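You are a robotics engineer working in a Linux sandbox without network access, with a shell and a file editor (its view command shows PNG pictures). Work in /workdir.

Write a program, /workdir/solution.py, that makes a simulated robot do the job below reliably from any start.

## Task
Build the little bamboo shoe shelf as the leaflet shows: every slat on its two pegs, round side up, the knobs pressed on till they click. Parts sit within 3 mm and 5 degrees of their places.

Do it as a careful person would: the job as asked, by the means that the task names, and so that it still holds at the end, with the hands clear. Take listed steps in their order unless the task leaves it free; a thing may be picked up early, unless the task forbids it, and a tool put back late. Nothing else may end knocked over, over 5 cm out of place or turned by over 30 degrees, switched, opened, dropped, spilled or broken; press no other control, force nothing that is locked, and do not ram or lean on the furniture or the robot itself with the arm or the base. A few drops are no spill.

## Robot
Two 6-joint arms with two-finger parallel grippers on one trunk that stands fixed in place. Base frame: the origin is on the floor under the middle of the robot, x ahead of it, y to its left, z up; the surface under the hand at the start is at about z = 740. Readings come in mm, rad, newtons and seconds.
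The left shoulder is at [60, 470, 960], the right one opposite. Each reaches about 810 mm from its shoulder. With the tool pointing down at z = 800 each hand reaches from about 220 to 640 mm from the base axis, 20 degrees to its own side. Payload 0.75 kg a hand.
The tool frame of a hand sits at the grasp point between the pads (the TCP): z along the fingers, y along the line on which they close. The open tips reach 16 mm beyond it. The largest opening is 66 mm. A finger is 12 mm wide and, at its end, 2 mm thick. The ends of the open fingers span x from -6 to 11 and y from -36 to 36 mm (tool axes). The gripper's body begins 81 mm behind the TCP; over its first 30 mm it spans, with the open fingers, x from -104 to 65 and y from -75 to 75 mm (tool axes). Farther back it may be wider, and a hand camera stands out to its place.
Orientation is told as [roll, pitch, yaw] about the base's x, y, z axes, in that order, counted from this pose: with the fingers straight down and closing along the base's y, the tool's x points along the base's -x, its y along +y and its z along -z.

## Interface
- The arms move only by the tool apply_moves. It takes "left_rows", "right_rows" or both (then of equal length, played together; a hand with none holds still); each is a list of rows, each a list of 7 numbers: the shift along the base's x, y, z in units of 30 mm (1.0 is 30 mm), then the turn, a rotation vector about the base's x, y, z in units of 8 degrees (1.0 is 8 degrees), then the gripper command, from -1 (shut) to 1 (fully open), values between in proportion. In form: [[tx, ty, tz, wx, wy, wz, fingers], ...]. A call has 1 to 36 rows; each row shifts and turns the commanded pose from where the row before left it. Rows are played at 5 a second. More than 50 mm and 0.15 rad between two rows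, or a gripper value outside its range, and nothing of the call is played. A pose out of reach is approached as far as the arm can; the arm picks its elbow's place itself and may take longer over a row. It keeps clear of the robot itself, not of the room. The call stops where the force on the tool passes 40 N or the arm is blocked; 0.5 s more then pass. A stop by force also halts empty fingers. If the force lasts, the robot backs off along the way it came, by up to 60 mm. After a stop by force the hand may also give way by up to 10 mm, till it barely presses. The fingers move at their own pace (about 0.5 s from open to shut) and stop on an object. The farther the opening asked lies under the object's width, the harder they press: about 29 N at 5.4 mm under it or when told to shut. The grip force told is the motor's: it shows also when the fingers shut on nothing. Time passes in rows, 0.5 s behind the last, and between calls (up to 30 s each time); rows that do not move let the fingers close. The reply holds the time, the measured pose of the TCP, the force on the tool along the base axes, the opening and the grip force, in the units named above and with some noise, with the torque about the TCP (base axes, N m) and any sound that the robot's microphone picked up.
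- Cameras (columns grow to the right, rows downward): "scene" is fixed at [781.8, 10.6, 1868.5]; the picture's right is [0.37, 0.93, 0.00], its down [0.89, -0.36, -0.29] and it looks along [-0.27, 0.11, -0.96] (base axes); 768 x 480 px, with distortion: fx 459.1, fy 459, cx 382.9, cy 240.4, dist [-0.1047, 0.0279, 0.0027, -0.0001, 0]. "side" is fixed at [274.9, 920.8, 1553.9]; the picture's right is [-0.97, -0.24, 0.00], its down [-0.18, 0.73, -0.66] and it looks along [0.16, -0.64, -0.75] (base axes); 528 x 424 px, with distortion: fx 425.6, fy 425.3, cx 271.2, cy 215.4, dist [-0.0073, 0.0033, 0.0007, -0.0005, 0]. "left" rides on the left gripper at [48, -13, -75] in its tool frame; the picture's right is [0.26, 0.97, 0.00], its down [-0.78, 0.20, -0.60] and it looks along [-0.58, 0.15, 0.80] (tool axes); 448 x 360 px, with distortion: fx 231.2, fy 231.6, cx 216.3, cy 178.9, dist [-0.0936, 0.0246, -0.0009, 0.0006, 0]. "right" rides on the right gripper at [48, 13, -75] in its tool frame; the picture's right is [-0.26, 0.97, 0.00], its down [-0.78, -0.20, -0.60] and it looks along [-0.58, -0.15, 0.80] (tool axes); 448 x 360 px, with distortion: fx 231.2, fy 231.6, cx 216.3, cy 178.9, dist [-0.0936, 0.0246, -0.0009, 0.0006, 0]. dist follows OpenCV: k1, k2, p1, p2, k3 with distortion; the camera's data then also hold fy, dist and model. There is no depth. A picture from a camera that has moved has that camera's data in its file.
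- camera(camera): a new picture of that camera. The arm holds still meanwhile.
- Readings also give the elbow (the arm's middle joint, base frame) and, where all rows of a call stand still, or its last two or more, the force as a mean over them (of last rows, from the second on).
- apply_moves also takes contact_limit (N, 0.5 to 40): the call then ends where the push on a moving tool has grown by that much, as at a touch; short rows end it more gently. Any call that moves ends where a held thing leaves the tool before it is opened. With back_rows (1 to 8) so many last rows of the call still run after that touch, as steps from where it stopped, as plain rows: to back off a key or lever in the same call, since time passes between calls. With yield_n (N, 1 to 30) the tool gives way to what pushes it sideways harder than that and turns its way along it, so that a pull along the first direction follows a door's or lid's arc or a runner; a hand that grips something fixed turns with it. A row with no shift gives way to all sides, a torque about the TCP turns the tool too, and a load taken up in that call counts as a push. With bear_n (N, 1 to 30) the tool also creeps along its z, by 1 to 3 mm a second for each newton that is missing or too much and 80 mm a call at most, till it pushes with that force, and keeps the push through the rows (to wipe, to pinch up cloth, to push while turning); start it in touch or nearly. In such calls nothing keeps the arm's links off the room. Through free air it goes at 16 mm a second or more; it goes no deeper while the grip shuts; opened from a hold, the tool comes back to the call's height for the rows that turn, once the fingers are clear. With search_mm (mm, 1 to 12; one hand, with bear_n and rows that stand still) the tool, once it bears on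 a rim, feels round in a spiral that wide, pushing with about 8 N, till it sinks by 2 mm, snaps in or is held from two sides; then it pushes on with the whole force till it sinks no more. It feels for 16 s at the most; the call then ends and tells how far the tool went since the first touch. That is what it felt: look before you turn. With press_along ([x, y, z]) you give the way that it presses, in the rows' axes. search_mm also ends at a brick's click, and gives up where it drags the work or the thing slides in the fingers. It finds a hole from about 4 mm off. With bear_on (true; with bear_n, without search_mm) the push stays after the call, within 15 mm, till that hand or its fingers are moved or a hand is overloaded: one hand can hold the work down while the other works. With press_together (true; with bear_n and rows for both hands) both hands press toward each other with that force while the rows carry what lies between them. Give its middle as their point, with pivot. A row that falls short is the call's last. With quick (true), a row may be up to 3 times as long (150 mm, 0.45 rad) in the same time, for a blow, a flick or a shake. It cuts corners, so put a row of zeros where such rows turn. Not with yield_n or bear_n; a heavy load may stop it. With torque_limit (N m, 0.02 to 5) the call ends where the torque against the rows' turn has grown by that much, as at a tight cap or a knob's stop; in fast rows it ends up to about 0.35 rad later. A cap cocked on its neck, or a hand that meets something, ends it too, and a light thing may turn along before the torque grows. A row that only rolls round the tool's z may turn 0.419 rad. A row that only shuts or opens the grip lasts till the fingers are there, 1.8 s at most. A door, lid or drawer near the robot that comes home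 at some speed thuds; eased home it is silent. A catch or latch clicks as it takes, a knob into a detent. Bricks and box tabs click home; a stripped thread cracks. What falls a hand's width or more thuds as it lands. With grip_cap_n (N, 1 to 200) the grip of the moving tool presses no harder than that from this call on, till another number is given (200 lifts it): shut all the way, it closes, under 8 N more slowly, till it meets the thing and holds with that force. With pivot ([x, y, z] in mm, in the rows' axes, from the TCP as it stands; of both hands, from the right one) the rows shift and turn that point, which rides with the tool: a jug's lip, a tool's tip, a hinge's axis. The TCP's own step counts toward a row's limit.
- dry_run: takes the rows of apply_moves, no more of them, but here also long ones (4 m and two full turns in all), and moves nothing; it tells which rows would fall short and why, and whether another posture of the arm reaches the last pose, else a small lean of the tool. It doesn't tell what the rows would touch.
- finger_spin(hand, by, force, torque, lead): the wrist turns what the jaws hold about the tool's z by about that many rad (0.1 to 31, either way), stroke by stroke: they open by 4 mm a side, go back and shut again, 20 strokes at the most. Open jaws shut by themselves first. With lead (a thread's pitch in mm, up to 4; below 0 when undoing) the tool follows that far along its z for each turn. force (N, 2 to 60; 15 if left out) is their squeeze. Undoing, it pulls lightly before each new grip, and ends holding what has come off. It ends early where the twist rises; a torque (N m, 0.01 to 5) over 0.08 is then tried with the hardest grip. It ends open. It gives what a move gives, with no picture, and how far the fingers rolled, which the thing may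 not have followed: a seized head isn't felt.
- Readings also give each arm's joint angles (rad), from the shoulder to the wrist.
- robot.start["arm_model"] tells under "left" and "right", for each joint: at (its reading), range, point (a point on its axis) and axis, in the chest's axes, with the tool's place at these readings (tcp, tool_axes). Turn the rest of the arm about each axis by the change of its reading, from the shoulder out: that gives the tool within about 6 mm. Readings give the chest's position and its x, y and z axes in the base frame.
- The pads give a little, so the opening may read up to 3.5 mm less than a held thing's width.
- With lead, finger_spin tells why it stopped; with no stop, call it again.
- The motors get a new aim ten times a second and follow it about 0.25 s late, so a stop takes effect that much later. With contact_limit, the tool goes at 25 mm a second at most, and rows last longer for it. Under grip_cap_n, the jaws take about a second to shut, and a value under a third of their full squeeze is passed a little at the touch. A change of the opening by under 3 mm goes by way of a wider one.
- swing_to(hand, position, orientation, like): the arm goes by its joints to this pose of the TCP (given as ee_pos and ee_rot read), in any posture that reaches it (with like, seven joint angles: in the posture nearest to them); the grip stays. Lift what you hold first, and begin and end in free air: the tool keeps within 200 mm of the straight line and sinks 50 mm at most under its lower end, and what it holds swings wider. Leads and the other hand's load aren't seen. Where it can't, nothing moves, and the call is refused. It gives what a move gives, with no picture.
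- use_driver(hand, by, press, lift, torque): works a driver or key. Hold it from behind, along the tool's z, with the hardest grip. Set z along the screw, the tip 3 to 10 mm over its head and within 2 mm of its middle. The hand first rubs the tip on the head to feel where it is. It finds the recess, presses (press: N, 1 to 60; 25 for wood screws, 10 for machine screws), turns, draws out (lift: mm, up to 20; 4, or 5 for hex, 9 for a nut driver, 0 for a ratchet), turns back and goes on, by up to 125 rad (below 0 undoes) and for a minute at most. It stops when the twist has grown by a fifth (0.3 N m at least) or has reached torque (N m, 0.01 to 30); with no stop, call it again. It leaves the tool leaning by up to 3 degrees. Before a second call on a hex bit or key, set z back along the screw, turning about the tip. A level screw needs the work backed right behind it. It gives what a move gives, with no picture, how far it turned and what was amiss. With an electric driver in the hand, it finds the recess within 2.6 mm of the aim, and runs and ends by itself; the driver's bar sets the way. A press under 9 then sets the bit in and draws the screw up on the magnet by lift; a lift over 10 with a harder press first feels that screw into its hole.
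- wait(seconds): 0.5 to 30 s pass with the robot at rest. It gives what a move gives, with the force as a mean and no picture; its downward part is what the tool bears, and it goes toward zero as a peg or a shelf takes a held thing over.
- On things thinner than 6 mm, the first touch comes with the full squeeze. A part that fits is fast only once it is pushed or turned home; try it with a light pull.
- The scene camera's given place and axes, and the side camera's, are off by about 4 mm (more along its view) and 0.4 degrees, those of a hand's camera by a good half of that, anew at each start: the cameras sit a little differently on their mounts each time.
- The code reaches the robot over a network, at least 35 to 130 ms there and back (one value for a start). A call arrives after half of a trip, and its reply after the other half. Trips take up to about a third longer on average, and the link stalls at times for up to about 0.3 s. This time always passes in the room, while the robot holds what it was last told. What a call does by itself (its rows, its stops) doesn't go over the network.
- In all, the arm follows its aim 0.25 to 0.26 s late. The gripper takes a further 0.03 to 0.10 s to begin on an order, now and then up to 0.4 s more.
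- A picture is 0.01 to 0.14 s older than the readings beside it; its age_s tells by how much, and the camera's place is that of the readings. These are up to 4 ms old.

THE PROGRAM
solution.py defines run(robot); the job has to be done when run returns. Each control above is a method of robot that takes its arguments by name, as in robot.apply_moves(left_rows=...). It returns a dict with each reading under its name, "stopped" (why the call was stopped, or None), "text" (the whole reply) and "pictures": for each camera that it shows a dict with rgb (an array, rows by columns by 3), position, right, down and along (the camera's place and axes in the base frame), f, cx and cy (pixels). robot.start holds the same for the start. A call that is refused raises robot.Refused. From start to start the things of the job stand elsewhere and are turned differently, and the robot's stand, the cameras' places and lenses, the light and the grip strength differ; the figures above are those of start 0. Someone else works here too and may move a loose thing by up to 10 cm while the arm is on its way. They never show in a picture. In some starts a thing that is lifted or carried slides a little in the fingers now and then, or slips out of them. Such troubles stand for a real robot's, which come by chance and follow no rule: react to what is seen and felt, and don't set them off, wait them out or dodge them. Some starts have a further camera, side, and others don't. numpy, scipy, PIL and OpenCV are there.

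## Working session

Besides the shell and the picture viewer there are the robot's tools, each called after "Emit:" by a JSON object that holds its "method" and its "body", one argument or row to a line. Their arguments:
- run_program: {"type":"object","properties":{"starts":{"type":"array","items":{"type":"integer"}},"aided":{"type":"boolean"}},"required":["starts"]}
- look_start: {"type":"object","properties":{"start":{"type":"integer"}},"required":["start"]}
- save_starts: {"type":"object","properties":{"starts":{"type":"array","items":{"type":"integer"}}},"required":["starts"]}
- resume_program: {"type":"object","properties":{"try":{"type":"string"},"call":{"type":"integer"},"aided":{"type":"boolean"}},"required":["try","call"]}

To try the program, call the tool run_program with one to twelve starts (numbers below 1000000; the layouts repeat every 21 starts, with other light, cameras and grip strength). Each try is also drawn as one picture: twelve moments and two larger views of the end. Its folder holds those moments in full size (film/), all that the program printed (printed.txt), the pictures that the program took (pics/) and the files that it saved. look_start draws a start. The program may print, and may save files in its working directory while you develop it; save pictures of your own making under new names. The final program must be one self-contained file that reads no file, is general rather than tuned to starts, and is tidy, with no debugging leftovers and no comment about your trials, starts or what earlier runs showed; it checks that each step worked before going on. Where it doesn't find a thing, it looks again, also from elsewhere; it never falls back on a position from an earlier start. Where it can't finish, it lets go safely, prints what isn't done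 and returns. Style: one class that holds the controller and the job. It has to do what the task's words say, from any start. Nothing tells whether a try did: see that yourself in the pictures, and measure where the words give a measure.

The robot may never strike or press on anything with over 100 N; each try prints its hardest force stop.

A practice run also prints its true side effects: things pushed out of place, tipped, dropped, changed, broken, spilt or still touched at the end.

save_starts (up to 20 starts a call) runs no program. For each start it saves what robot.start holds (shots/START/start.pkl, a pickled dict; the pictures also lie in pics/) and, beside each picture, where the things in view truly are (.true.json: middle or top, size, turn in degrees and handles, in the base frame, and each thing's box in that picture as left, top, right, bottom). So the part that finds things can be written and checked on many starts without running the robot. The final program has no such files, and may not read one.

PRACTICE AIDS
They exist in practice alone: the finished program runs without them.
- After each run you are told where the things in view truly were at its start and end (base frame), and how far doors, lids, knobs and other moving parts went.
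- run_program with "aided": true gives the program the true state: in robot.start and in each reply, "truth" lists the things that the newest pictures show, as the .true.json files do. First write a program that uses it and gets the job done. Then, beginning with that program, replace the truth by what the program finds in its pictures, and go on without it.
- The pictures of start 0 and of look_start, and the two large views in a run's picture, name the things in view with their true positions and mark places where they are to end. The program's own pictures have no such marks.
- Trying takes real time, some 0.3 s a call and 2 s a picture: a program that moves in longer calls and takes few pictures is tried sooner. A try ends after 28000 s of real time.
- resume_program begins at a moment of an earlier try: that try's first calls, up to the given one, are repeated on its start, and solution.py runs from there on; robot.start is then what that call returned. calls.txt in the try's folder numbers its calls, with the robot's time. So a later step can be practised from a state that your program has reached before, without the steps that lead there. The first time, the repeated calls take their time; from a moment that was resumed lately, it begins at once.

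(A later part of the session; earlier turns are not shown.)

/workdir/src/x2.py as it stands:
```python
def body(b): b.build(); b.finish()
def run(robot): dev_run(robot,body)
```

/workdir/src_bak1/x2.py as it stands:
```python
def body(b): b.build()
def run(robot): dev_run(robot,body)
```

```bash
cd /workdir && wc -l src/* && cat src/f_plan.py
```

```text
  295 src/a_geometry.py
  235 src/b_vision.py
  316 src/c_state.py
   92 src/d_motion.py
   82 src/e_survey.py
  193 src/f_plan.py
  341 src/g_job.py
   13 src/x1.py
    2 src/x2.py
   15 src/x3.py
    4 src/x4.py
   12 src/x5.py
  110 src/z_dev.py
 1710 total
    # ------------------------------------------------------------ planning

    def part_boxes(self, part, pose=None):
        pose = self.pose(part) if pose is None else pose
        return [(pose @ shift(*centre), half) for centre, half in part.shape.boxes]

    def obstacles(self, without=None, coming=()):
        """Boxes of all that stands around, of the robot's stand and of the parts that will fill the coming seats."""
        boxes = self.leaflets + [(arm.shoulder @ shift(0, -arm.side * inward, z), np.array(half)) for arm in self.arms
                                 for inward, z, half in ((0, -180, (110, 110, 130)), (190, -85, (164, 300, 21)))]
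        for part in self.parts:
            leaves = coming and part.seat and part.seat.base is self.holder
            if part is not without and not part.lost and not part.arm and not leaves:
                boxes = boxes + self.part_boxes(part)
        for seat in coming:
            boxes = boxes + self.part_boxes(Record(shape=self.models[seat.kind]), self.seat_pose(seat))
        return boxes

    def room_around(self, part, poses, others):
        boxes = [box for other in others for box in self.part_boxes(other)]
        return ball_gaps(apply(poses, part.shape.balls[:, :3]), part.shape.balls[:, 3], boxes).min(-1)

    def arm_gaps(self, arm, angles, opening, boxes, load=None):
        """For each posture, the least spare room of the hand, the forearm and the load; also that over clutter."""
        frames = self.true_links(arm, angles)
        balls = hand_balls(arm.side, opening)
        if load:
            balls = np.vstack([balls, np.c_[apply(self.own_pose(load), load.shape.balls[:, :3]), load.shape.balls[:, 3:]]])
        forearm = [(0, 0, z, 42, 8) for z in range(0, 300, 50)]
        centres = np.concatenate([apply(frames[6], balls[:, :3]), apply(frames[2], np.array(forearm)[:, :3])], -2)
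        radii, margins = np.vstack([balls, forearm])[:, 3:].T
        height = centres[..., Z] - TABLE_Z - radii
        spare = np.minimum(ball_gaps(centres, radii, boxes), np.where(margins > 1, height, height + 4)) - margins
        if self.clutter is None:
            return spare.min(-1), spare.min(-1)
        return spare.min(-1), np.maximum(on_map(self.clutter, centres) - radii, height - 45).min(-1)

    def pose_costs(self, arm, tools, opening, lift, boxes):
        """How awkward it is to grasp or let go at each tool pose; infinite where the arm can't.

        Near a straight elbow the tool is hard to place finely.
        """
        costs, which = np.full(len(tools), np.inf), np.arange(len(tools))
        wrists = tools[:, :3, 3] - HAND_LENGTH * tools[:, :3, 2] - arm.shoulder[:3, 3]
        which = which[norm(wrists, axis=1) < 625]
        costs[which] = 0
        for stage in (shift(z=lift) @ tools, tools @ shift(z=-BACK_OFF), tools):
            if len(which):
                angles = self.angles_for(arm, stage[which])
                spare = np.minimum(angles - JOINT_LOW, JOINT_HIGH - angles).min(1)
                costs[which] += np.where(spare > 0, 1.5 * np.square(np.maximum(1 - spare / 0.25, 0)), np.inf)
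                costs[which] += 2.5 * np.square(np.maximum(1.05 - angles[:, 2], 0) / 0.6)
                angles, which = angles[spare > 0], which[spare > 0]
            if len(which):
                room, over_clutter = self.arm_gaps(arm, angles, opening, boxes)
                costs[which] += np.where(room > 0, np.maximum(1 - room / 3, 0) + np.clip(-over_clutter / 8, 0, 3), np.inf)
                which = which[room > 0]
        return costs

    def place_costs(self, arm, kind, places, tools, boxes, opening=None):
        """Costs, by place, grasp and symmetric turn of the part, of having the tool at its place."""
        spins = self.grasps[kind].spins
        costs = [self.pose_costs(arm, (place.pose @ spins[None] @ tools[:, None]).reshape(-1, 4, 4),
                                 opening or WIDTH[kind] + 11, self.lift_height(kind), boxes)
                 for place in places]
        return np.reshape(costs, (len(places), len(tools), len(spins)))

    @staticmethod
    def seat_depth(kind):
        return {"slat": PEG_LENGTH, "post": POST_FOOT, "rail": POST_LENGTH - POST_SHOULDER,
                "knob": POST_LENGTH - POST_SHOULDER - RAIL_TOP}[kind]

    def lift_height(self, kind):
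        return self.seat_depth(kind) + 22

    def place_at(self, seat):
        return Record(seat=seat, pose=self.seat_pose(seat), cost=0.0)

    def goals(self, kind):
        """Where parts of this kind go next: posts fill their seats in order, the far rail is best laid first."""
        for seats in self.steps:
            free = [self.place_at(seat) for seat in seats if seat.kind == kind and not seat.part]
            if free:
                if kind == "rail":
                    free[-1].cost = 6.0 * (len(free) > 1)
                return free[:1] if kind == "post" else free
        return []

    def stopovers(self, part, boxes):
        """Places where a part can wait for another grasp: free holes for a post, else free spots of the table.

        A rail may also lie on the lower slats.
        """
        if part.kind == "post":
            return [self.place_at(seat) for seat in self.steps[1] + self.holder_seats if not seat.part][1:]
        x, y = np.array([*product(np.arange(self.table_front, 660, 10), range(-500, 501, 15))]).T
        balls, spots, rooms = part.shape.balls, [], []
        for yaw in {"slat": range(-90, 90, 15), "rail": range(-90, 90, 5), "knob": [0]}[part.kind]:
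            poses = flat(x, y, yaw * DEG)
            centres = apply(poses, balls[:, :3])
            room = (on_map(self.clutter, centres) - balls[:, 3]).min(1) * (centres[..., X].min(1) >= self.table_front)
            if room.max() > 11:
                spots.append(poses[room > 11])
                gaps = ball_gaps(centres[room > 11], balls[:, 3], boxes + self.keep_clear)
                rooms.append(np.minimum(room[room > 11], gaps.min(1)))
        poses, room, places = np.concatenate(spots + [shift()[None]]), np.concatenate(rooms + [[0]]), []
        ends = apply(poses, np.array(MARKS[part.kind])[[0, -1]])
        merit = np.where(room > 11, np.minimum(room, 30) - np.abs(poses[:, Y, 3]) / 25, -np.inf)
        while len(places) < 70 and merit.max() > -np.inf:
            best = merit.argmax()
            places.append(Record(seat=None, pose=poses[best], cost=max(0.0, 25 - room[best]) / 7))
            apart = [norm(ends - ends[best, order], axis=2).max(1) for order in ([0, 1], [1, 0])]
            merit[np.minimum(*apart) < 42] = -np.inf
        deck = self.pose(self.frame) @ shift(z=FRAME_TOP + SLAT_TOP)
        if part.kind == "rail" and all(seat.part for seat in self.steps[0]):
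            if ball_gaps(apply(shift(z=8) @ deck, balls[:, :3]), balls[:, 3], boxes).min() > 0:
                places.append(Record(seat=None, pose=deck, cost=1.0))
        return places

    def use_costs(self, kind, places, boxes):
        """Costs, by arm, place and grasp, of setting a part down or taking it up again."""
        tools, index = np.unique(self.grasps[kind].held.round(6), axis=0, return_inverse=True)
        return np.array([self.place_costs(arm, kind, places, tools, boxes).min(2)[:, index.ravel()] for arm in self.arms])

    def onward_costs(self, part, relay, coming=(), detour=0.0):
        """What is left to do from the goals and, if relay, from stopovers; also from each arm's each grasp.

        The part waits at its stopover till the coming seats are filled. Going straight to a goal costs the detour.
        """
        boxes, goals = self.obstacles(part, coming), self.goals(part.kind)
        places = goals + (self.stopovers(part, boxes) if relay else [])
        use, left = self.use_costs(part.kind, places, boxes), np.where(np.arange(len(places)) < len(goals), 0, np.inf)
        for _ in range(2):
            once_held = (use + left[:, None]).min(1) + self.grasps[part.kind].cost
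            from_there = (use + once_held[:, None]).min((0, 2)) + [place.cost + 5 for place in places]
            left[len(goals):] = from_there[len(goals):]
        left[:len(goals)] = [goal.cost + detour for goal in goals]
        use = self.use_costs(part.kind, places, self.obstacles(part)) if coming else use
        return Record(places=places, left=left, once_held=(use + left[:, None]).min(1))

    def pick_costs(self, part, coming=()):
        """Costs of taking a part where it is, by arm, grasp and symmetric turn."""
        table, boxes = self.grasps[part.kind], self.obstacles(part, coming)
        costs = np.zeros((2, len(table.cost), len(table.spins)))
        for (number, arm), opening in product(enumerate(self.arms), np.unique(table.opening)):
            same = table.opening == opening
            costs[number, same] = self.place_costs(arm, part.kind, [Record(pose=self.pose(part))],
                                                   table.approach[same], boxes, opening)[0]
        return costs + table.cost[:, None]

    def plan_move(self, part, onward):
        """The cheapest arm and grasp for a part; after setbacks with it, chance varies the choice."""
        total = self.pick_costs(part) + onward.once_held[..., None]
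        for shape in ((2, 1, 1), (total.shape[1], 1), total.shape[2]):
            total += 1.5 * min(part.setbacks, 4) * self.random.random(shape)
        number, grasp, spin = np.unravel_index(total.argmin(), total.shape)
        return Record(cost=total.min(), part=part, arm=self.arms[number], grasp=grasp,
                      spin=self.grasps[part.kind].spins[spin], onward=onward)

    def plan_put(self, arm, onward):
        """The best place, and turn of the part there, for the load as it really sits in the fingers."""
        part = arm.load
        costs = self.place_costs(arm, part.kind, onward.places, inv(self.own_pose(part))[None], self.obstacles(part))
        costs = costs[:, 0] + onward.left[:, None]
        place, spin = np.unravel_index(costs.argmin(), costs.shape)
        return Record(cost=costs.min(), place=onward.places[place], spin=self.grasps[part.kind].spins[spin])

    def travel(self, arm, goal):
        """Moves to these joint readings through free air, raising the arm or going round as far as needed."""
        if (np.minimum(goal - JOINT_LOW, JOINT_HIGH - goal) < -JOINT_SLACK).any():
            raise Trouble(f"the {arm.name} arm can't reach")
        amounts = np.array([*product((0, 0.06, 0.14, 0.25, 0.4, 0.6), repeat=2)])[..., None]
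        ends, boxes, best = np.array([arm.angles, goal]), self.obstacles(), Record(cost=np.inf)
        for scatter in (0, 0.4, 0.4, 0.7, 0.7, 1, 1):
            ways = [0, -1, 0.3, 0, 0.7, 0] + scatter * self.random.standard_normal((len(amounts), 2, 6))
            vias = np.clip(ends + amounts * ways, np.minimum(JOINT_LOW, ends), np.maximum(JOINT_HIGH, ends))
            routes = np.concatenate([0 * vias[:, :1] + arm.angles, vias, 0 * vias[:, :1] + goal], 1)
            postures = np.concatenate([np.linspace(routes[:, leg], routes[:, leg + 1], count, axis=1)
                                       for leg, count in enumerate((14, 30, 14))], 1)
            room = np.minimum(*self.arm_gaps(arm, postures, arm.opening if arm.load else arm.asked, boxes, arm.load))
            steps = norm(np.diff(links(postures)[-1][..., :3, 3], axis=1), axis=2)
            squeeze = np.maximum(np.minimum(room[:, [0, -1]].min(1), 10) - room.min(1), 0)
            cost = (steps * (1 + np.square(np.maximum(26 - room[:, 1:], 0) / 4))).sum(1) + 1000 * squeeze
            k = cost.argmin()
            if cost[k] < best.cost:
                best = Record(cost=cost[k], route=routes[k], squeeze=squeeze[k], room=room[k].min())
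            if best.squeeze < 1.5:
                break
        if best.squeeze > 3 and best.room < 0:
            raise Trouble(f"no free way for the {arm.name} arm")
        self.follow(arm, [b for a, b in zip(best.route, best.route[1:]) if np.abs(b - a).max() > 1e-6] or [goal])
        arm.command = arm.shoulder @ links(arm.angles + arm.way * FRICTION)[-1]
```

```bash
cd /workdir && cat src/g_job.py
```

```text
    # ------------------------------------------------------------ picking and placing

    def calibrate(self, arm):
        """Looks at the frame from a few postures, which shows most of the arm's errors."""
        shoulder = arm.shoulder[:2, 3]
        toward = self.pose(self.frame)[:2, 3] - shoulder
        bearing = np.arctan2(toward[Y], toward[X])
        for radius, height, swing, yaw, tilt in ((400, 1010, 0, 0, 0), (370, 990, 25, -15, -15), (470, 990, 5, 45, 0),
                                                 (480, 990, 0, -30, 20)):
            azimuth = bearing + arm.side * swing * DEG
            spot = shoulder + radius * np.array([np.cos(azimuth), np.sin(azimuth)])
            tool = flat(*spot, azimuth + arm.side * yaw * DEG, height) @ turn(Y, np.pi - tilt * DEG)
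            self.travel(arm, self.angles_for(arm, tool))
            self.look(arm.name)
        self.park(arm)

    def sight(self, arm, part):
        """Looks at a part with the hand's camera; if it isn't there, it counts as lost."""
        spread = doubt(8, up=0.2, roll=0.002, yaw=0.12) if self.lies_flat(part) else doubt(4, roll=0.05)
        if not self.confirmed(self.look(arm.name, [(part, spread)]), part):
            self.lose(part)
            raise Trouble(f"a {part.kind} isn't where it was")

    def pick(self, move):
        arm, part, table = move.arm, move.part, self.grasps[move.part.kind]

        def tool(back):
            return self.pose(part) @ move.spin @ table.approach[move.grasp] @ shift(z=-back)

        self.park(self.arms[arm.side > 0])
        arm.asked, near = table.opening[move.grasp], {"slat": 16, "rail": 26, "post": 30, "knob": 28}[part.kind]
        self.travel(arm, self.angles_for(arm, tool(BACK_OFF)))
        self.sight(arm, part)
        self.straight_to(arm, tool(near + 4))
        self.sight(arm, part)
        if self.miss(arm, tool(near + 4), [PAD]) > 1.5:
            self.ease_to(arm, tool(near), [PAD], 1.5, 3)
        for _ in range(3):
            self.straight_to(arm, tool(0), 5)
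            error = apply(self.tool(arm), [PAD])[0] - apply(tool(0), [PAD])[0]
            if norm(error[:2]) < 2 and -2 < error[Z] < 1:
                break
        arm.picked_at = self.tool(arm)
        self.set_opening(arm, 0)
        if not WIDTH[part.kind] - 6 < arm.opening < table.opening[move.grasp] - 3:
            raise Trouble(f"the fingers missed a {part.kind}")
        self.take_load(arm, part, rough=table.skew[move.grasp] or table.lean[move.grasp])
        self.straight_to(arm, shift(z=self.lift_height(part.kind)) @ self.tool(arm), 6)
        self.check_load(arm)

    def take_load(self, arm, part, rough):
        """Notes a part as held, squared up between the pads."""
        pose = inv(self.tool(arm)) @ self.pose(part)
        if part.kind in ("post", "knob"):
            twist = np.cross(pose[:3, Z], unit(pose[:3, Z] * [1, 0, 1]))
        else:
            across = pose[:3, Y if part.kind == "slat" else X]
            twist = np.cross(across, [0, np.sign(across[Y]), 0])
            twist *= np.arcsin(norm(twist)) / max(norm(twist), 1e-9)
        pose = nudge(shift(*PAD), [0, 0, 0, *twist]) @ shift(*-PAD) @ pose
        pose[Y, 3] = 0
        base = part.seat and part.seat.base
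        if base is self.holder:
            part.seat.place = shift(*(inv(self.pose(base)) @ self.pose(part))[:3, 3])
        self.unseat(part)
        if base:
            self.loosen(base, JOSTLE)
        part.arm, arm.load, part.moves = arm, part, part.moves + 1
        self.set_pose(part, pose, doubt())
        self.loosen(part, doubt(2, roll=0.08) if rough else doubt(0.8, 0.5, roll=0.015, pitch=0.025))

    @staticmethod
    def grips(arm):
        return bool(arm.load) and arm.opening > WIDTH[arm.load.kind] - 8

    def check_load(self, arm, seat=None):
        """Makes sure that the load is still held and the seat still there, and finds how the load sits."""
        part = arm.load
        if not self.grips(arm):
            raise Trouble(f"a {part.kind} has slipped out")
        self.loosen(part, doubt(0.3, 0.15, roll=0.003, pitch=0.006))
        view = self.look(arm.name, [(part, IN_HAND)] + ([(seat.base, ON_TABLE)] if seat else []))
        if not self.confirmed(view, part, 0.35):
            raise Trouble(f"the held {part.kind} can't be made out")
        base = seat and view.support.get(seat.base.number)
        if base and base.points > 40 and base.share < 0.35:
            raise Trouble(f"the {seat.base.kind} isn't where it was")

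    def let_go(self, arm, opening):
        self.set_opening(arm, opening)
        self.straight_to(arm, self.tool(arm) @ shift(z=-BACK_OFF))

    def target(self, arm, plan, height):
        """The tool pose that holds the load so high over its place."""
        goal = self.seat_pose(plan.place.seat) if plan.place.seat else plan.place.pose
        return shift(z=height) @ goal @ plan.spin @ inv(self.own_pose(arm.load))

    def load_errors(self, arm, plan):
        """Where the load's holes, or its foot, are from their places."""
        marks = apply(self.own_pose(arm.load), MARKS[arm.load.kind])
        return apply(self.tool(arm), marks) - apply(self.target(arm, plan, 0), marks)

    def line_up(self, arm, plan, height, offset):
        for _ in range(3):
            marks = apply(self.own_pose(arm.load), MARKS[arm.load.kind])
            self.ease_to(arm, offset @ self.target(arm, plan, height), marks, 0.9, 4)
            self.check_load(arm, plan.place.seat)
            if self.miss(arm, offset @ self.target(arm, plan, height), marks) < 1.3:
                break

    def clicked(self):
        return self.heard.rfind("snap") > self.heard.rfind("pop")

    def lower(self, arm, plan, heights, offset=np.eye(4)):
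        """Takes the load down by stages till it is held up, presses a knob on till it clicks, then eases off."""
        lead, self.heard = joint_angles(inv(arm.shoulder) @ arm.command) - arm.angles, ""
        for height in heights:
            self.straight_to(arm, offset @ self.target(arm, plan, height), 3)
            if self.load_errors(arm, plan)[:, Z].mean() > height + 4.2:
                break
        for _ in range(6 if arm.load.kind == "knob" and plan.place.seat else 0):
            height = self.load_errors(arm, plan)[0, Z]
            if not self.clicked() and -5 < height < 9:
                self.straight_to(arm, offset @ self.target(arm, plan, height - 4), 3)
        self.report(arm, plan)
        self.play(arm, [arm.shoulder @ links(arm.angles + lead)[-1]], rest=1)

    def insert(self, arm, plan):
        """Lowers the load onto its pegs or into its hole; where it is held up, lifts it and aims anew."""
        part, seat = arm.load, plan.place.seat
        depth = self.seat_depth(part.kind)
        self.straight_to(arm, self.target(arm, plan, depth + 12))
        self.check_load(arm, seat)
        for attempt in range(8):
            offset = shift(*0.25 * max(attempt - 1, 0) * np.array([np.cos(2.4 * attempt), np.sin(2.4 * attempt)]))
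            self.line_up(arm, plan, depth + 4, offset)
            self.lower(arm, plan, np.linspace(depth - 5, -1, 2 + int(depth // 18)), offset)
            self.loosen(seat.base, JOSTLE)
            if part.kind == "knob" and self.clicked():
                return
            self.loosen(part, doubt(0.5, 0.2, roll=0.01, pitch=0.03))
            self.cov[arm.wander, arm.wander] += np.diag(np.square(doubt(1.5, roll=0.005)))
            self.check_load(arm, seat)
            heights = self.load_errors(arm, plan)[:, Z]
            if self.clicked() if part.kind == "knob" else heights.max() < depth / 2 - 1.5:
                return
            self.straight_to(arm, shift(z=depth + 9 - heights.min()) @ self.tool(arm), 4)
            self.check_load(arm, seat)
        raise Trouble(f"a {part.kind} won't go into its place")

    def put(self, arm, plan):
        part, seat = arm.load, plan.place.seat
        self.travel(arm, self.angles_for(arm, self.target(arm, plan, self.lift_height(part.kind) + 5)))
        self.check_load(arm, seat)
        if seat:
            self.insert(arm, plan)
        else:
            self.straight_to(arm, self.target(arm, plan, 8))
            self.lower(arm, plan, (0, -1.5))
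        pose = self.pose(part)
        self.set_opening(arm, WIDTH[part.kind] + 11)
        part.arm = arm.load = None
        if seat:
            self.put_in_seat(part, seat)
        else:
            self.set_pose(part, flat(*pose[:2, 3], heading(pose), plan.place.pose[Z, 3]), ON_TABLE * [0.4, 0.4, 1, 1, 1, 0.6])
        self.straight_to(arm, self.tool(arm) @ shift(z=-BACK_OFF))
        if seat and part.kind == "knob":
            home = self.clicked()
        else:
            self.sight(arm, part)
            home = not seat or self.seat_error(part) < 3.5
        if not home:
            self.unseat(part)
            raise Trouble(f"a {part.kind} hasn't gone home")

    def seat_error(self, part):
        marks = MARKS[part.kind]
        return norm(apply(self.pose(part), marks) - apply(self.seat_pose(part.seat), marks), axis=1).max()

    def report(self, arm, plan):
        pass

    # ------------------------------------------------------------ the job

    def due_step(self):
        """The seats of the leaflet's first step that isn't complete."""
        return next((seats for seats in self.steps if not all(seat.part for seat in seats)), None)

    def spare_parts(self):
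        """Parts that wait for a seat; a post in a hole that isn't due yet may still be moved on."""
        holes = self.steps[1] + self.holder_seats
        waiting = holes[[bool(seat.part) for seat in holes].index(False):]
        return [part for part in self.parts[2:] if not part.lost and not part.arm
                and (not part.seat or any(part.seat is seat for seat in waiting))]

    def best_move(self, parts, **options):
        """The cheapest move among parts of one kind, by way of stopovers where going straight is awkward."""
        moves = [Record(cost=np.inf)]
        for relay in (False, True) if parts else ():
            for part in parts:
                moves.append(self.plan_move(part, self.onward_costs(part, relay, **options)))
                if moves[-1].cost < (np.inf if relay else 1.5):
                    break
            best = min(moves, key=lambda move: move.cost)
            if best.cost < (np.inf if relay else 11):
                return best
        return None

    def built_before(self, kind):
        """The seats, still free, whose parts will stand in the way when the last part of this kind is taken."""
        steps = self.steps[1:{"post": 1, "rail": 2, "knob": 3, "slat": 4}[kind]]
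        return [seat for seats in steps for seat in seats if not seat.part]

    def walled_in(self, part, coming):
        """Whether this part would be hard to take, or much harder than now, once the coming seats are filled."""
        return bool(coming) and not self.pick_costs(part, coming).min() < min(self.pick_costs(part).min() + 2, 7)

    def move_aside(self, part):
        return self.best_move([part], coming=self.built_before(part.kind), detour=np.inf)

    def clear_way(self, part):
        """A move that takes away a loose part which keeps the hands from this one."""
        for other in self.spare_parts():
            if other is not part and not other.seat and norm(self.pose(other)[:2, 3] - self.pose(part)[:2, 3]) < 300:
                other.lost = True
                helps = np.isfinite(self.pick_costs(part).min())
                other.lost = False
                if helps:
                    self.keep_clear.append((self.pose(part), np.array([120, 120, 10])))
                    move = self.move_aside(other)
                    if move:
                        return move
        return None

    def next_move(self, step):
        """Strays go first, then parts that the shelf would wall in; before the posts, those are moved aside."""
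        spare = sorted(self.spare_parts(), key=lambda part: part.setbacks)
        due = [part for part in spare if part.kind == step[0].kind]
        move = self.best_move([part for part in due if not part.seat and not self.lies_flat(part)])
        if not move and step is not self.steps[1]:
            move = self.best_move([part for part in due if self.walled_in(part, self.built_before("slat"))])
        if step is self.steps[1] and not any(seat.part for seat in step):
            for part in spare:
                if not move and part.kind != "post" and part.moves < 2 and self.walled_in(part, self.built_before(part.kind)):
                    move = self.move_aside(part) if np.isfinite(self.pick_costs(part).min()) else self.clear_way(part)
        move = move or self.best_move(due) or next(filter(None, map(self.clear_way, due)), None)
        if not move:
            raise Trouble(f"no {step[0].kind} can be brought to its place")
        return move

    def bring(self, arm, onward=None):
        """Puts the load into a seat or, if that isn't due or keeps failing, somewhere to wait."""
        part = arm.load
        plan = onward and self.plan_put(arm, onward)
        if not plan or plan.cost > 25:
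            detour = np.inf if part.kind != self.due_step()[0].kind else 50 * (part.setbacks % 3 == 2)
            plan = self.plan_put(arm, self.onward_costs(part, True, detour=detour))
        if not np.isfinite(plan.cost):
            raise Trouble(f"the {part.kind} sits badly in the fingers")
        self.put(arm, plan)

    def give_back(self, arm):
        """Sets the load down by touch where it was taken."""
        above = shift(z=self.lift_height(arm.load.kind) + 20) @ arm.picked_at
        try:
            self.travel(arm, self.angles_for(arm, above))
            drop = np.linspace(0, arm.picked_at[Z, 3] - self.tool(arm)[Z, 3], 20)
            self.play(arm, shift(z=drop) @ arm.command, contact_limit=8)
        except Trouble as trouble:
            print("Setting down:", trouble)
        self.forget_load(arm)

    def forget_load(self, arm):
        part, arm.load = arm.load, None
        part.home, part.arm, self.mean[part.slot] = self.pose(part), None, 0
        self.lose(part)
        self.let_go(arm, WIDTH[part.kind] + 14)

    def recover(self):
        """Gets the hands clear, finds all parts anew, and goes on with a load that is still held."""
        for arm in self.arms:
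            if arm.load and not self.grips(arm):
                self.forget_load(arm)
            elif arm.load and arm.load.setbacks % 4 == 0:
                self.straight_to(arm, shift(z=self.lift_height(arm.load.kind)) @ self.tool(arm), 5)
                self.give_back(arm)
            elif arm.load and not arm.parked:
                self.straight_to(arm, shift(z=self.lift_height(arm.load.kind)) @ self.tool(arm), 5)
            elif not arm.parked:
                self.let_go(arm, max(arm.asked, arm.opening + 11) if arm.asked == 0 else arm.asked)
        self.survey()
        for arm in self.arms:
            if arm.load:
                self.bring(arm)

    def assemble(self):
        """Works through the leaflet, checking the whole table after each step and after each setback."""
        upset, setbacks = False, 0
        while setbacks < 9:
            try:
                if upset:
                    self.recover()
                upset, step = False, self.due_step()
                if not step:
                    return
                move = self.next_move(step)
                self.current = move.part
                self.pick(move)
                self.bring(move.arm, move.onward)
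                if step is not self.due_step():
                    self.survey()
            except (Trouble, self.robot.Refused) as trouble:
                self.note(trouble)
                upset, setbacks = True, setbacks + 1
                self.current.setbacks += 1

    def note(self, trouble):
        pass

    def build(self):
        self.survey()
        for arm in self.arms:
            self.calibrate(arm)
        side = np.sign(self.pose(self.holder)[Y, 3] - self.pose(self.frame)[Y, 3])
        self.steps[1].sort(key=lambda seat: (side * seat.place[Y, 3], -seat.place[X, 3]))
        self.assemble()

    def finish(self):
        """Sets down what is still held, gets both hands clear and tells what isn't done."""
        for arm, action in product(self.arms, (self.give_back, self.park)):
            try:
                if arm.load or action == self.park:
                    action(arm)
            except (Trouble, self.robot.Refused) as trouble:
                print("Getting clear:", trouble)
        for name, seats in zip(("lower slats", "posts", "top rails", "knobs", "upper slats"), self.steps):
            missing = sum(not seat.part for seat in seats)
            if missing:
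                print(f"Not done: {missing} of the {len(seats)} {name}.")
```

```bash
cd /workdir && cat t30.py; cat mk.sh; cat sub.py; cat src/z_dev.py; cat x2.py
```

```text
exec(open('main.py').read()); _src=open('/workdir/src/z_dev.py').read()
exec(_src[:_src.index("@wrap('look')")]+_src[_src.index("def f1("):_src.index("def lastF")])
import json,glob,resource
class Fake:
    class Refused(Exception): pass
    def __init__(s,st,rep=None): s.start=st; s.rep=rep or st
    def camera(s,camera): return s.rep
class Sim(ShelfBuilder):
    def follow(s,arm,w,pace=0): arm.angles=w[-1]; arm.parked=False
    def pick(s,m):
        arm,part,t=m.arm,m.part,s.grasps[m.part.kind]; s.park(s.arms[arm.side>0]); arm.asked=t.opening[m.grasp]
        T=s.pose(part)@m.spin@t.approach[m.grasp]; G=t.held[m.grasp]
        s.msg=f'{part.kind[0]}{f1(s.pose(part)[:2,3],0)}{arm.name[0].upper()} c{m.cost:.0f} t{np.arccos(-G[2,2])*np.sign(-G[2,0])/DEG:.0f}'+(f' sk{t.skew[m.grasp]/DEG:.0f}' if t.skew[m.grasp] else '')+(f' ln{t.lean[m.grasp]/DEG:.0f}' if t.lean[m.grasp] else '')
        s.travel(arm,s.angles_for(arm,T@shift(z=-BACK_OFF))); arm.angles=s.angles_for(arm,T); s.msg+=f' e{arm.angles[2]:.1f}'; arm.picked_at=T
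        s.unseat(part); part.moves+=1; part.arm=arm; arm.load=part; s.set_pose(part,inv(m.spin@G),doubt()); arm.opening=WIDTH[part.kind]; arm.asked=0
        arm.angles=s.angles_for(arm,shift(z=s.lift_height(part.kind))@T)
    def put(s,arm,plan):
        part,seat=arm.load,plan.place.seat
        s.travel(arm,s.angles_for(arm,s.target(arm,plan,s.lift_height(part.kind)+5))); T=s.target(arm,plan,0); q=s.angles_for(arm,T)
        part.arm=arm.load=None; arm.asked=WIDTH[part.kind]+11
        if seat: s.put_in_seat(part,seat)
        else: s.set_pose(part,plan.place.pose,ON_TABLE)
        arm.angles=s.angles_for(arm,T@shift(z=-BACK_OFF)); s.n+=1; s.cost=s.msg+f'>{seat.name[0][0]+f1(seat.name[1:3],0) if seat else "T"+f1([*plan.place.pose[:2,3],heading(plan.place.pose)/DEG],0)} e{q[2]:.1f}'
        if V or not seat or float(s.msg.split(' c')[1].split()[0])>7 or q[2]<0.8: print('  ',s.n,s.cost,flush=True)
    def survey(s):
        if s.clutter is None: super().survey()
    def note(s,t): print('   TROUBLE',t,getattr(s,'msg','')); dump(s,f'{n}t'); raise KeyError
    def next_move(s,step):
        if step is s.steps[1] and not any(x.part for x in step) and not hasattr(s,"dumped"): s.dumped=1; dump(s,n)
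        if not [p for p in s.spare_parts() if p.kind==step[0].kind]:
            p=[p for p in s.parts if p.kind==step[0].kind and p.lost][0]; g=s.goals(p.kind)[0]; s.put_in_seat(p,g.seat); raise Skip
        return super().next_move(step)
class Skip(Exception): pass
def dump(b,n): pickle.dump(dumps(b),open(f"v/sim{n}.pkl","wb"))
V=os.environ.get('V')
for n in map(int,sys.argv[1:]):
    if n<=10: st,rep=pickle.load(open(f'runs/007_start{n}/scene.pkl','rb'))
    else: st,rep=pickle.load(open(f'runs/015_start{n}/scene.pkl','rb'))
    b=Sim(Fake(st,rep)); t=time.time(); b.n=0
    b.survey()
    for T in json.load(open(f'shots/{n}/pics/000_scene.true.json'))['things']:
        k={'bamboo slat':'slat','top rail':'rail','shelf frame':'frame'}.get(T['name']); c=np.array(T['centre'][:2])
        if k and not any(p.kind==k and not p.lost and norm(b.pose(p)[:2,3]-c)<20 for p in b.parts):
            p=[p for p in b.parts if p.kind==k and p.lost]
            if p: b.set_pose(p[0],flat(*c,(T['yaw']+90)*DEG),ON_TABLE)
    print(n,'frame',f1(b.pose(b.frame)[:2,3],0),'lost',[p.kind for p in b.parts if p.lost],flush=True)
    if b.holder.lost: continue
    side = np.sign(b.pose(b.holder)[Y, 3] - b.pose(b.frame)[Y, 3]); b.steps[1].sort(key=lambda seat: (side * seat.place[Y, 3], -seat.place[X, 3]))
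    while 1:
        try: b.assemble(); break
        except Skip: pass
        except KeyError: break
    print('   moves',b.n,'time',round(time.time()-t),'MB',resource.getrusage(0).ru_maxrss//1024,flush=True)
#!/bin/bash
cd /workdir/src; cat [a-h]_*.py > ../main.py; cat ../main.py z_dev.py $1 > ../solution.py; python3 -m py_compile ../solution.py
def sub(f,*pairs):
    f='/workdir/src/'+f; s=open(f).read()
    for a,b in zip(pairs[::2],pairs[1::2]):
        assert s.count(a)==1,(f,a,s.count(a)); s=s.replace(a,b)
    open(f,'w').write(s)
def cut(f,a,b,new):
    f='/workdir/src/'+f; s=open(f).read(); assert s.count(a)==1,(f,a,s.count(a)); i=s.index(a); j=s.index(b,i+1) if b else len(s)
    open(f,'w').write(s[:i]+new+s[j:])

# ======== development only
import pickle, time, traceback, os, sys, functools
np.set_printoptions(suppress=True, linewidth=200, precision=2)
class Dev:
    limit=4800; n=0; calls=0; f=None; t0=time.time(); log=[]
def L(*a):
    if Dev.f is None: Dev.f=open('dev.txt','w')
    print(*a,file=Dev.f,flush=True)
def nm(b): return f"{b.kind}{b.number//6}"
def overlay(view,sc=2):
    im=cv2.resize(np.ascontiguousarray(view.picture['rgb'][:,:,::-1]),None,fx=sc,fy=sc,interpolation=cv2.INTER_CUBIC)
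    if hasattr(view,'edges'):
        for u,g in zip(view.edges.pixel,view.good):
            cv2.circle(im,tuple(int(round(((x+.5)*sc-.5)*8)) for x in u),6,(0,255,0) if g else (0,0,255),-1,cv2.LINE_AA,3)
    return im[::-1,::-1] if view.camera.arm else im
import io
class Pk(pickle.Pickler):
    def persistent_id(s,o): return s.ids.get(id(o))
def dumps(b):
    f=io.BytesIO(); p=Pk(f); p.ids={id(v):k for k,v in b.models.items()}; p.dump({k:v for k,v in vars(b).items() if k not in('robot','models','grasps')}); return f.getvalue()
def loads(data,robot=None):
    b=ShelfBuilder.__new__(ShelfBuilder); Dev.models=getattr(Dev,'models',None) or models(); b.models=Dev.models; b.grasps={k:grasp_table(k) for k in WIDTH}; b.robot=robot
    u=pickle.Unpickler(io.BytesIO(data)); u.persistent_load=lambda k:b.models[k]; vars(b).update(u.load()); return b
def wrap(name):
    def deco(f):
        old=getattr(ShelfBuilder,name)
        setattr(ShelfBuilder,name,lambda self,*a,**k:f(old,self,*a,**k))
    return deco
@wrap('look')
def _(old,self,name,watched=()):
    before=dumps(self); t=time.process_time(); v=old(self,name,watched); Dev.n+=1
    bodies=self.visible_bodies(v); S=v.support
    if not getattr(Dev,'off',0):
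        os.makedirs('st',exist_ok=True); pic=dict(v.picture); pic['rgb']=cv2.imencode('.png',pic['rgb'])[1]
        pickle.dump((before,pic,name,[(w.number,s) for w,s in watched]),open(f'st/{Dev.n:03d}.pkl','wb'))
    L(f'  look#{Dev.n} c{Dev.calls} {name} agree {self.agreement([b for b in bodies if not b.arm],S):.2f} n{len(S)}',' '.join(f'{nm(b)}:{S[b.number].share:.2f}/{S[b.number].score:.2f}/{S[b.number].points}' for b in bodies if b.number in S and (S[b.number].share<.55 or any(b is w for w,_ in watched))),f'{time.process_time()-t:.1f}s')
    return v
class Late(Exception): pass
class Spy:
    def __init__(s,r): s.r=r; s.start=r.start; s.Refused=r.Refused
    def __getattr__(s,k):
        def f(**kw):
            if time.time()-Dev.t0>Dev.limit: raise Late
            rep=getattr(s.r,k)(**kw); Dev.calls+=1
            Dev.log.append((k,kw,{a:b for a,b in rep.items() if a not in('pictures',)}))
            extra={a:b for a,b in rep.items() if not a.startswith(('left_','right_','chest')) and 'joints allow' not in a and a not in('text','time_s','pictures','truth') and b}
            if extra and k!='dry_run': L('  !!',Dev.calls,extra)
            if k=='camera' and kw['camera']=='scene' and not os.path.exists('scene.pkl'): pickle.dump((s.start,rep),open('scene.pkl','wb'))
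            return rep
        return f
def dev_run(robot,body):
    b=ShelfBuilder(Spy(robot))
    try: body(b)
    except Exception: L(traceback.format_exc()); print(traceback.format_exc().splitlines()[-1])
    finish(b)
def finish(b):
    pickle.dump(dumps(b),open('end.pkl','wb')); print('seated',[sum(bool(s.part) for s in st) for st in b.steps],'calls',Dev.calls)
    pickle.dump(Dev.log,open('calls.pkl','wb')); L('real',round(time.time()-Dev.t0),'cpu',round(time.process_time()),'seated',[sum(bool(s.part) for s in st) for st in b.steps])
def f1(v,k=1): return '['+' '.join(f'{x:.{k}f}' for x in np.ravel(v))+']'
def g6(v): return f1(v[:3])+f1(np.array(v[3:])/DEG)
def lastF(arm):
    r=[x[2] for x in Dev.log if x[0]=='apply_moves'][-1]; return f1(r.get(arm.name+'_mean force',r[arm.name+'_ft_force']),0)
@wrap('straight_to')
def _(old,self,arm,tool,*a):
    e0=gap(tool,self.tool(arm)); r=old(self,arm,tool,*a); L(f'    to c{Dev.calls} {g6(e0)} left {g6(gap(tool,self.tool(arm)))} F{lastF(arm)}'); return r
@wrap('travel')
def _(old,self,arm,goal):
    c=Dev.calls; r=old(self,arm,goal); L(f'   travel {arm.name} c{c}-{Dev.calls} q{f1(goal,2)} left {g6(gap(self.true_links(arm,goal)[-1],self.true_links(arm,arm.angles)[-1]))}'); return r
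@wrap('set_opening')
def _(old,self,arm,o):
    r=old(self,arm,o); L(f'   opening {o:.0f} c{Dev.calls} -> {arm.opening} {r[arm.name+"_finger_force"]}'); return r
@wrap('pick')
def _(old,self,m):
    pickle.dump(dumps(self),open(f'b{Dev.calls:04d}.pkl','wb')) if not getattr(Dev,'off',0) else 0
    t=self.grasps[m.part.kind]; G=t.held[m.grasp]; L(f'PICK c{Dev.calls} {nm(m.part)} at {f1(self.pose(m.part)[:3,3],0)} {m.arm.name} cost {m.cost:.1f} tcp {f1(G[:3,3],0)} tilt {np.arccos(-G[2,2])*np.sign(-G[2,0])/DEG:.0f} skew {t.skew[m.grasp]/DEG:.0f} lean {t.lean[m.grasp]/DEG:.0f} t{time.time()-Dev.t0:.0f}'); return old(self,m)
@wrap('put')
def _(old,self,arm,p):
    s=p.place.seat; L(f'PUT c{Dev.calls} {nm(arm.load)} {s.name[0]+f1(s.name[1:],0) if s else "table"+f1([*p.place.pose[:2,3],heading(p.place.pose)/DEG],0)} cost {p.cost:.1f}'); return old(self,arm,p)
@wrap('check_load')
def _(old,self,arm,*s):
    part=arm.load; a=self.own_pose(part)@shift(); c=inv(a)@shift(*PAD)
    try: return old(self,arm,*s)
    finally:
        if part.arm: L(f'   load moved {g6(gap(self.own_pose(part)@c,shift(*PAD)))} open {arm.opening}')
@wrap('report')
def _(old,self,arm,plan): L(f'   SEAT off {f1(self.load_errors(arm,plan))} F{lastF(arm)}')
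@wrap('ease_to')
def _(old,self,arm,tool,*a):
    c=Dev.calls; Dev.tr=[]; e0=gap(tool,self.tool(arm)); old(self,arm,tool,*a); L(f'    ease c{c}-{Dev.calls} {f1(e0[:3])}>'+''.join(f1(gap(tool,t)[:3]) for t in Dev.tr)+f1(gap(tool,self.tool(arm))[3:]/DEG))
@wrap('follow')
def _(old,self,arm,*a):
    r=old(self,arm,*a); getattr(Dev,'tr',[]).append(self.tool(arm)); return r
@wrap('sight')
def _(old,self,arm,part):
    a=self.pose(part)
    try: return old(self,arm,part)
    finally: L(f'   sight moved {g6(gap(self.pose(part),a))}'+(f' seat {g6(gap(self.pose(part),self.pose(part.seat.base)@part.seat.place))}' if part.seat else ''))
@wrap('note')
def _(old,self,t): L('TROUBLE',Dev.calls,t)
@wrap('survey')
def _(old,self):
    a={p.number:(p.lost,None if p.lost else self.pose(p)) for p in self.parts}; old(self)
    L('SURVEY',Dev.calls,[(nm(p),'lost' if p.lost else f1([*self.pose(p)[:3,3],heading(self.pose(p))/DEG],0)) for p in self.parts if p.lost or (Dev.calls>9 and (a[p.number][0] or norm(gap(a[p.number][1],self.pose(p))[:3])>3))])
def resume(robot,path,body):
    Dev.calls=int(path[-8:-4]); Dev.n=500
    b=loads(pickle.load(open('/workdir/runs/'+path,'rb')),Spy(robot))
    try: body(b)
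    except Exception: L(traceback.format_exc()); print(traceback.format_exc().splitlines()[-1])
    finish(b)cat: x2.py: No such file or directory
```

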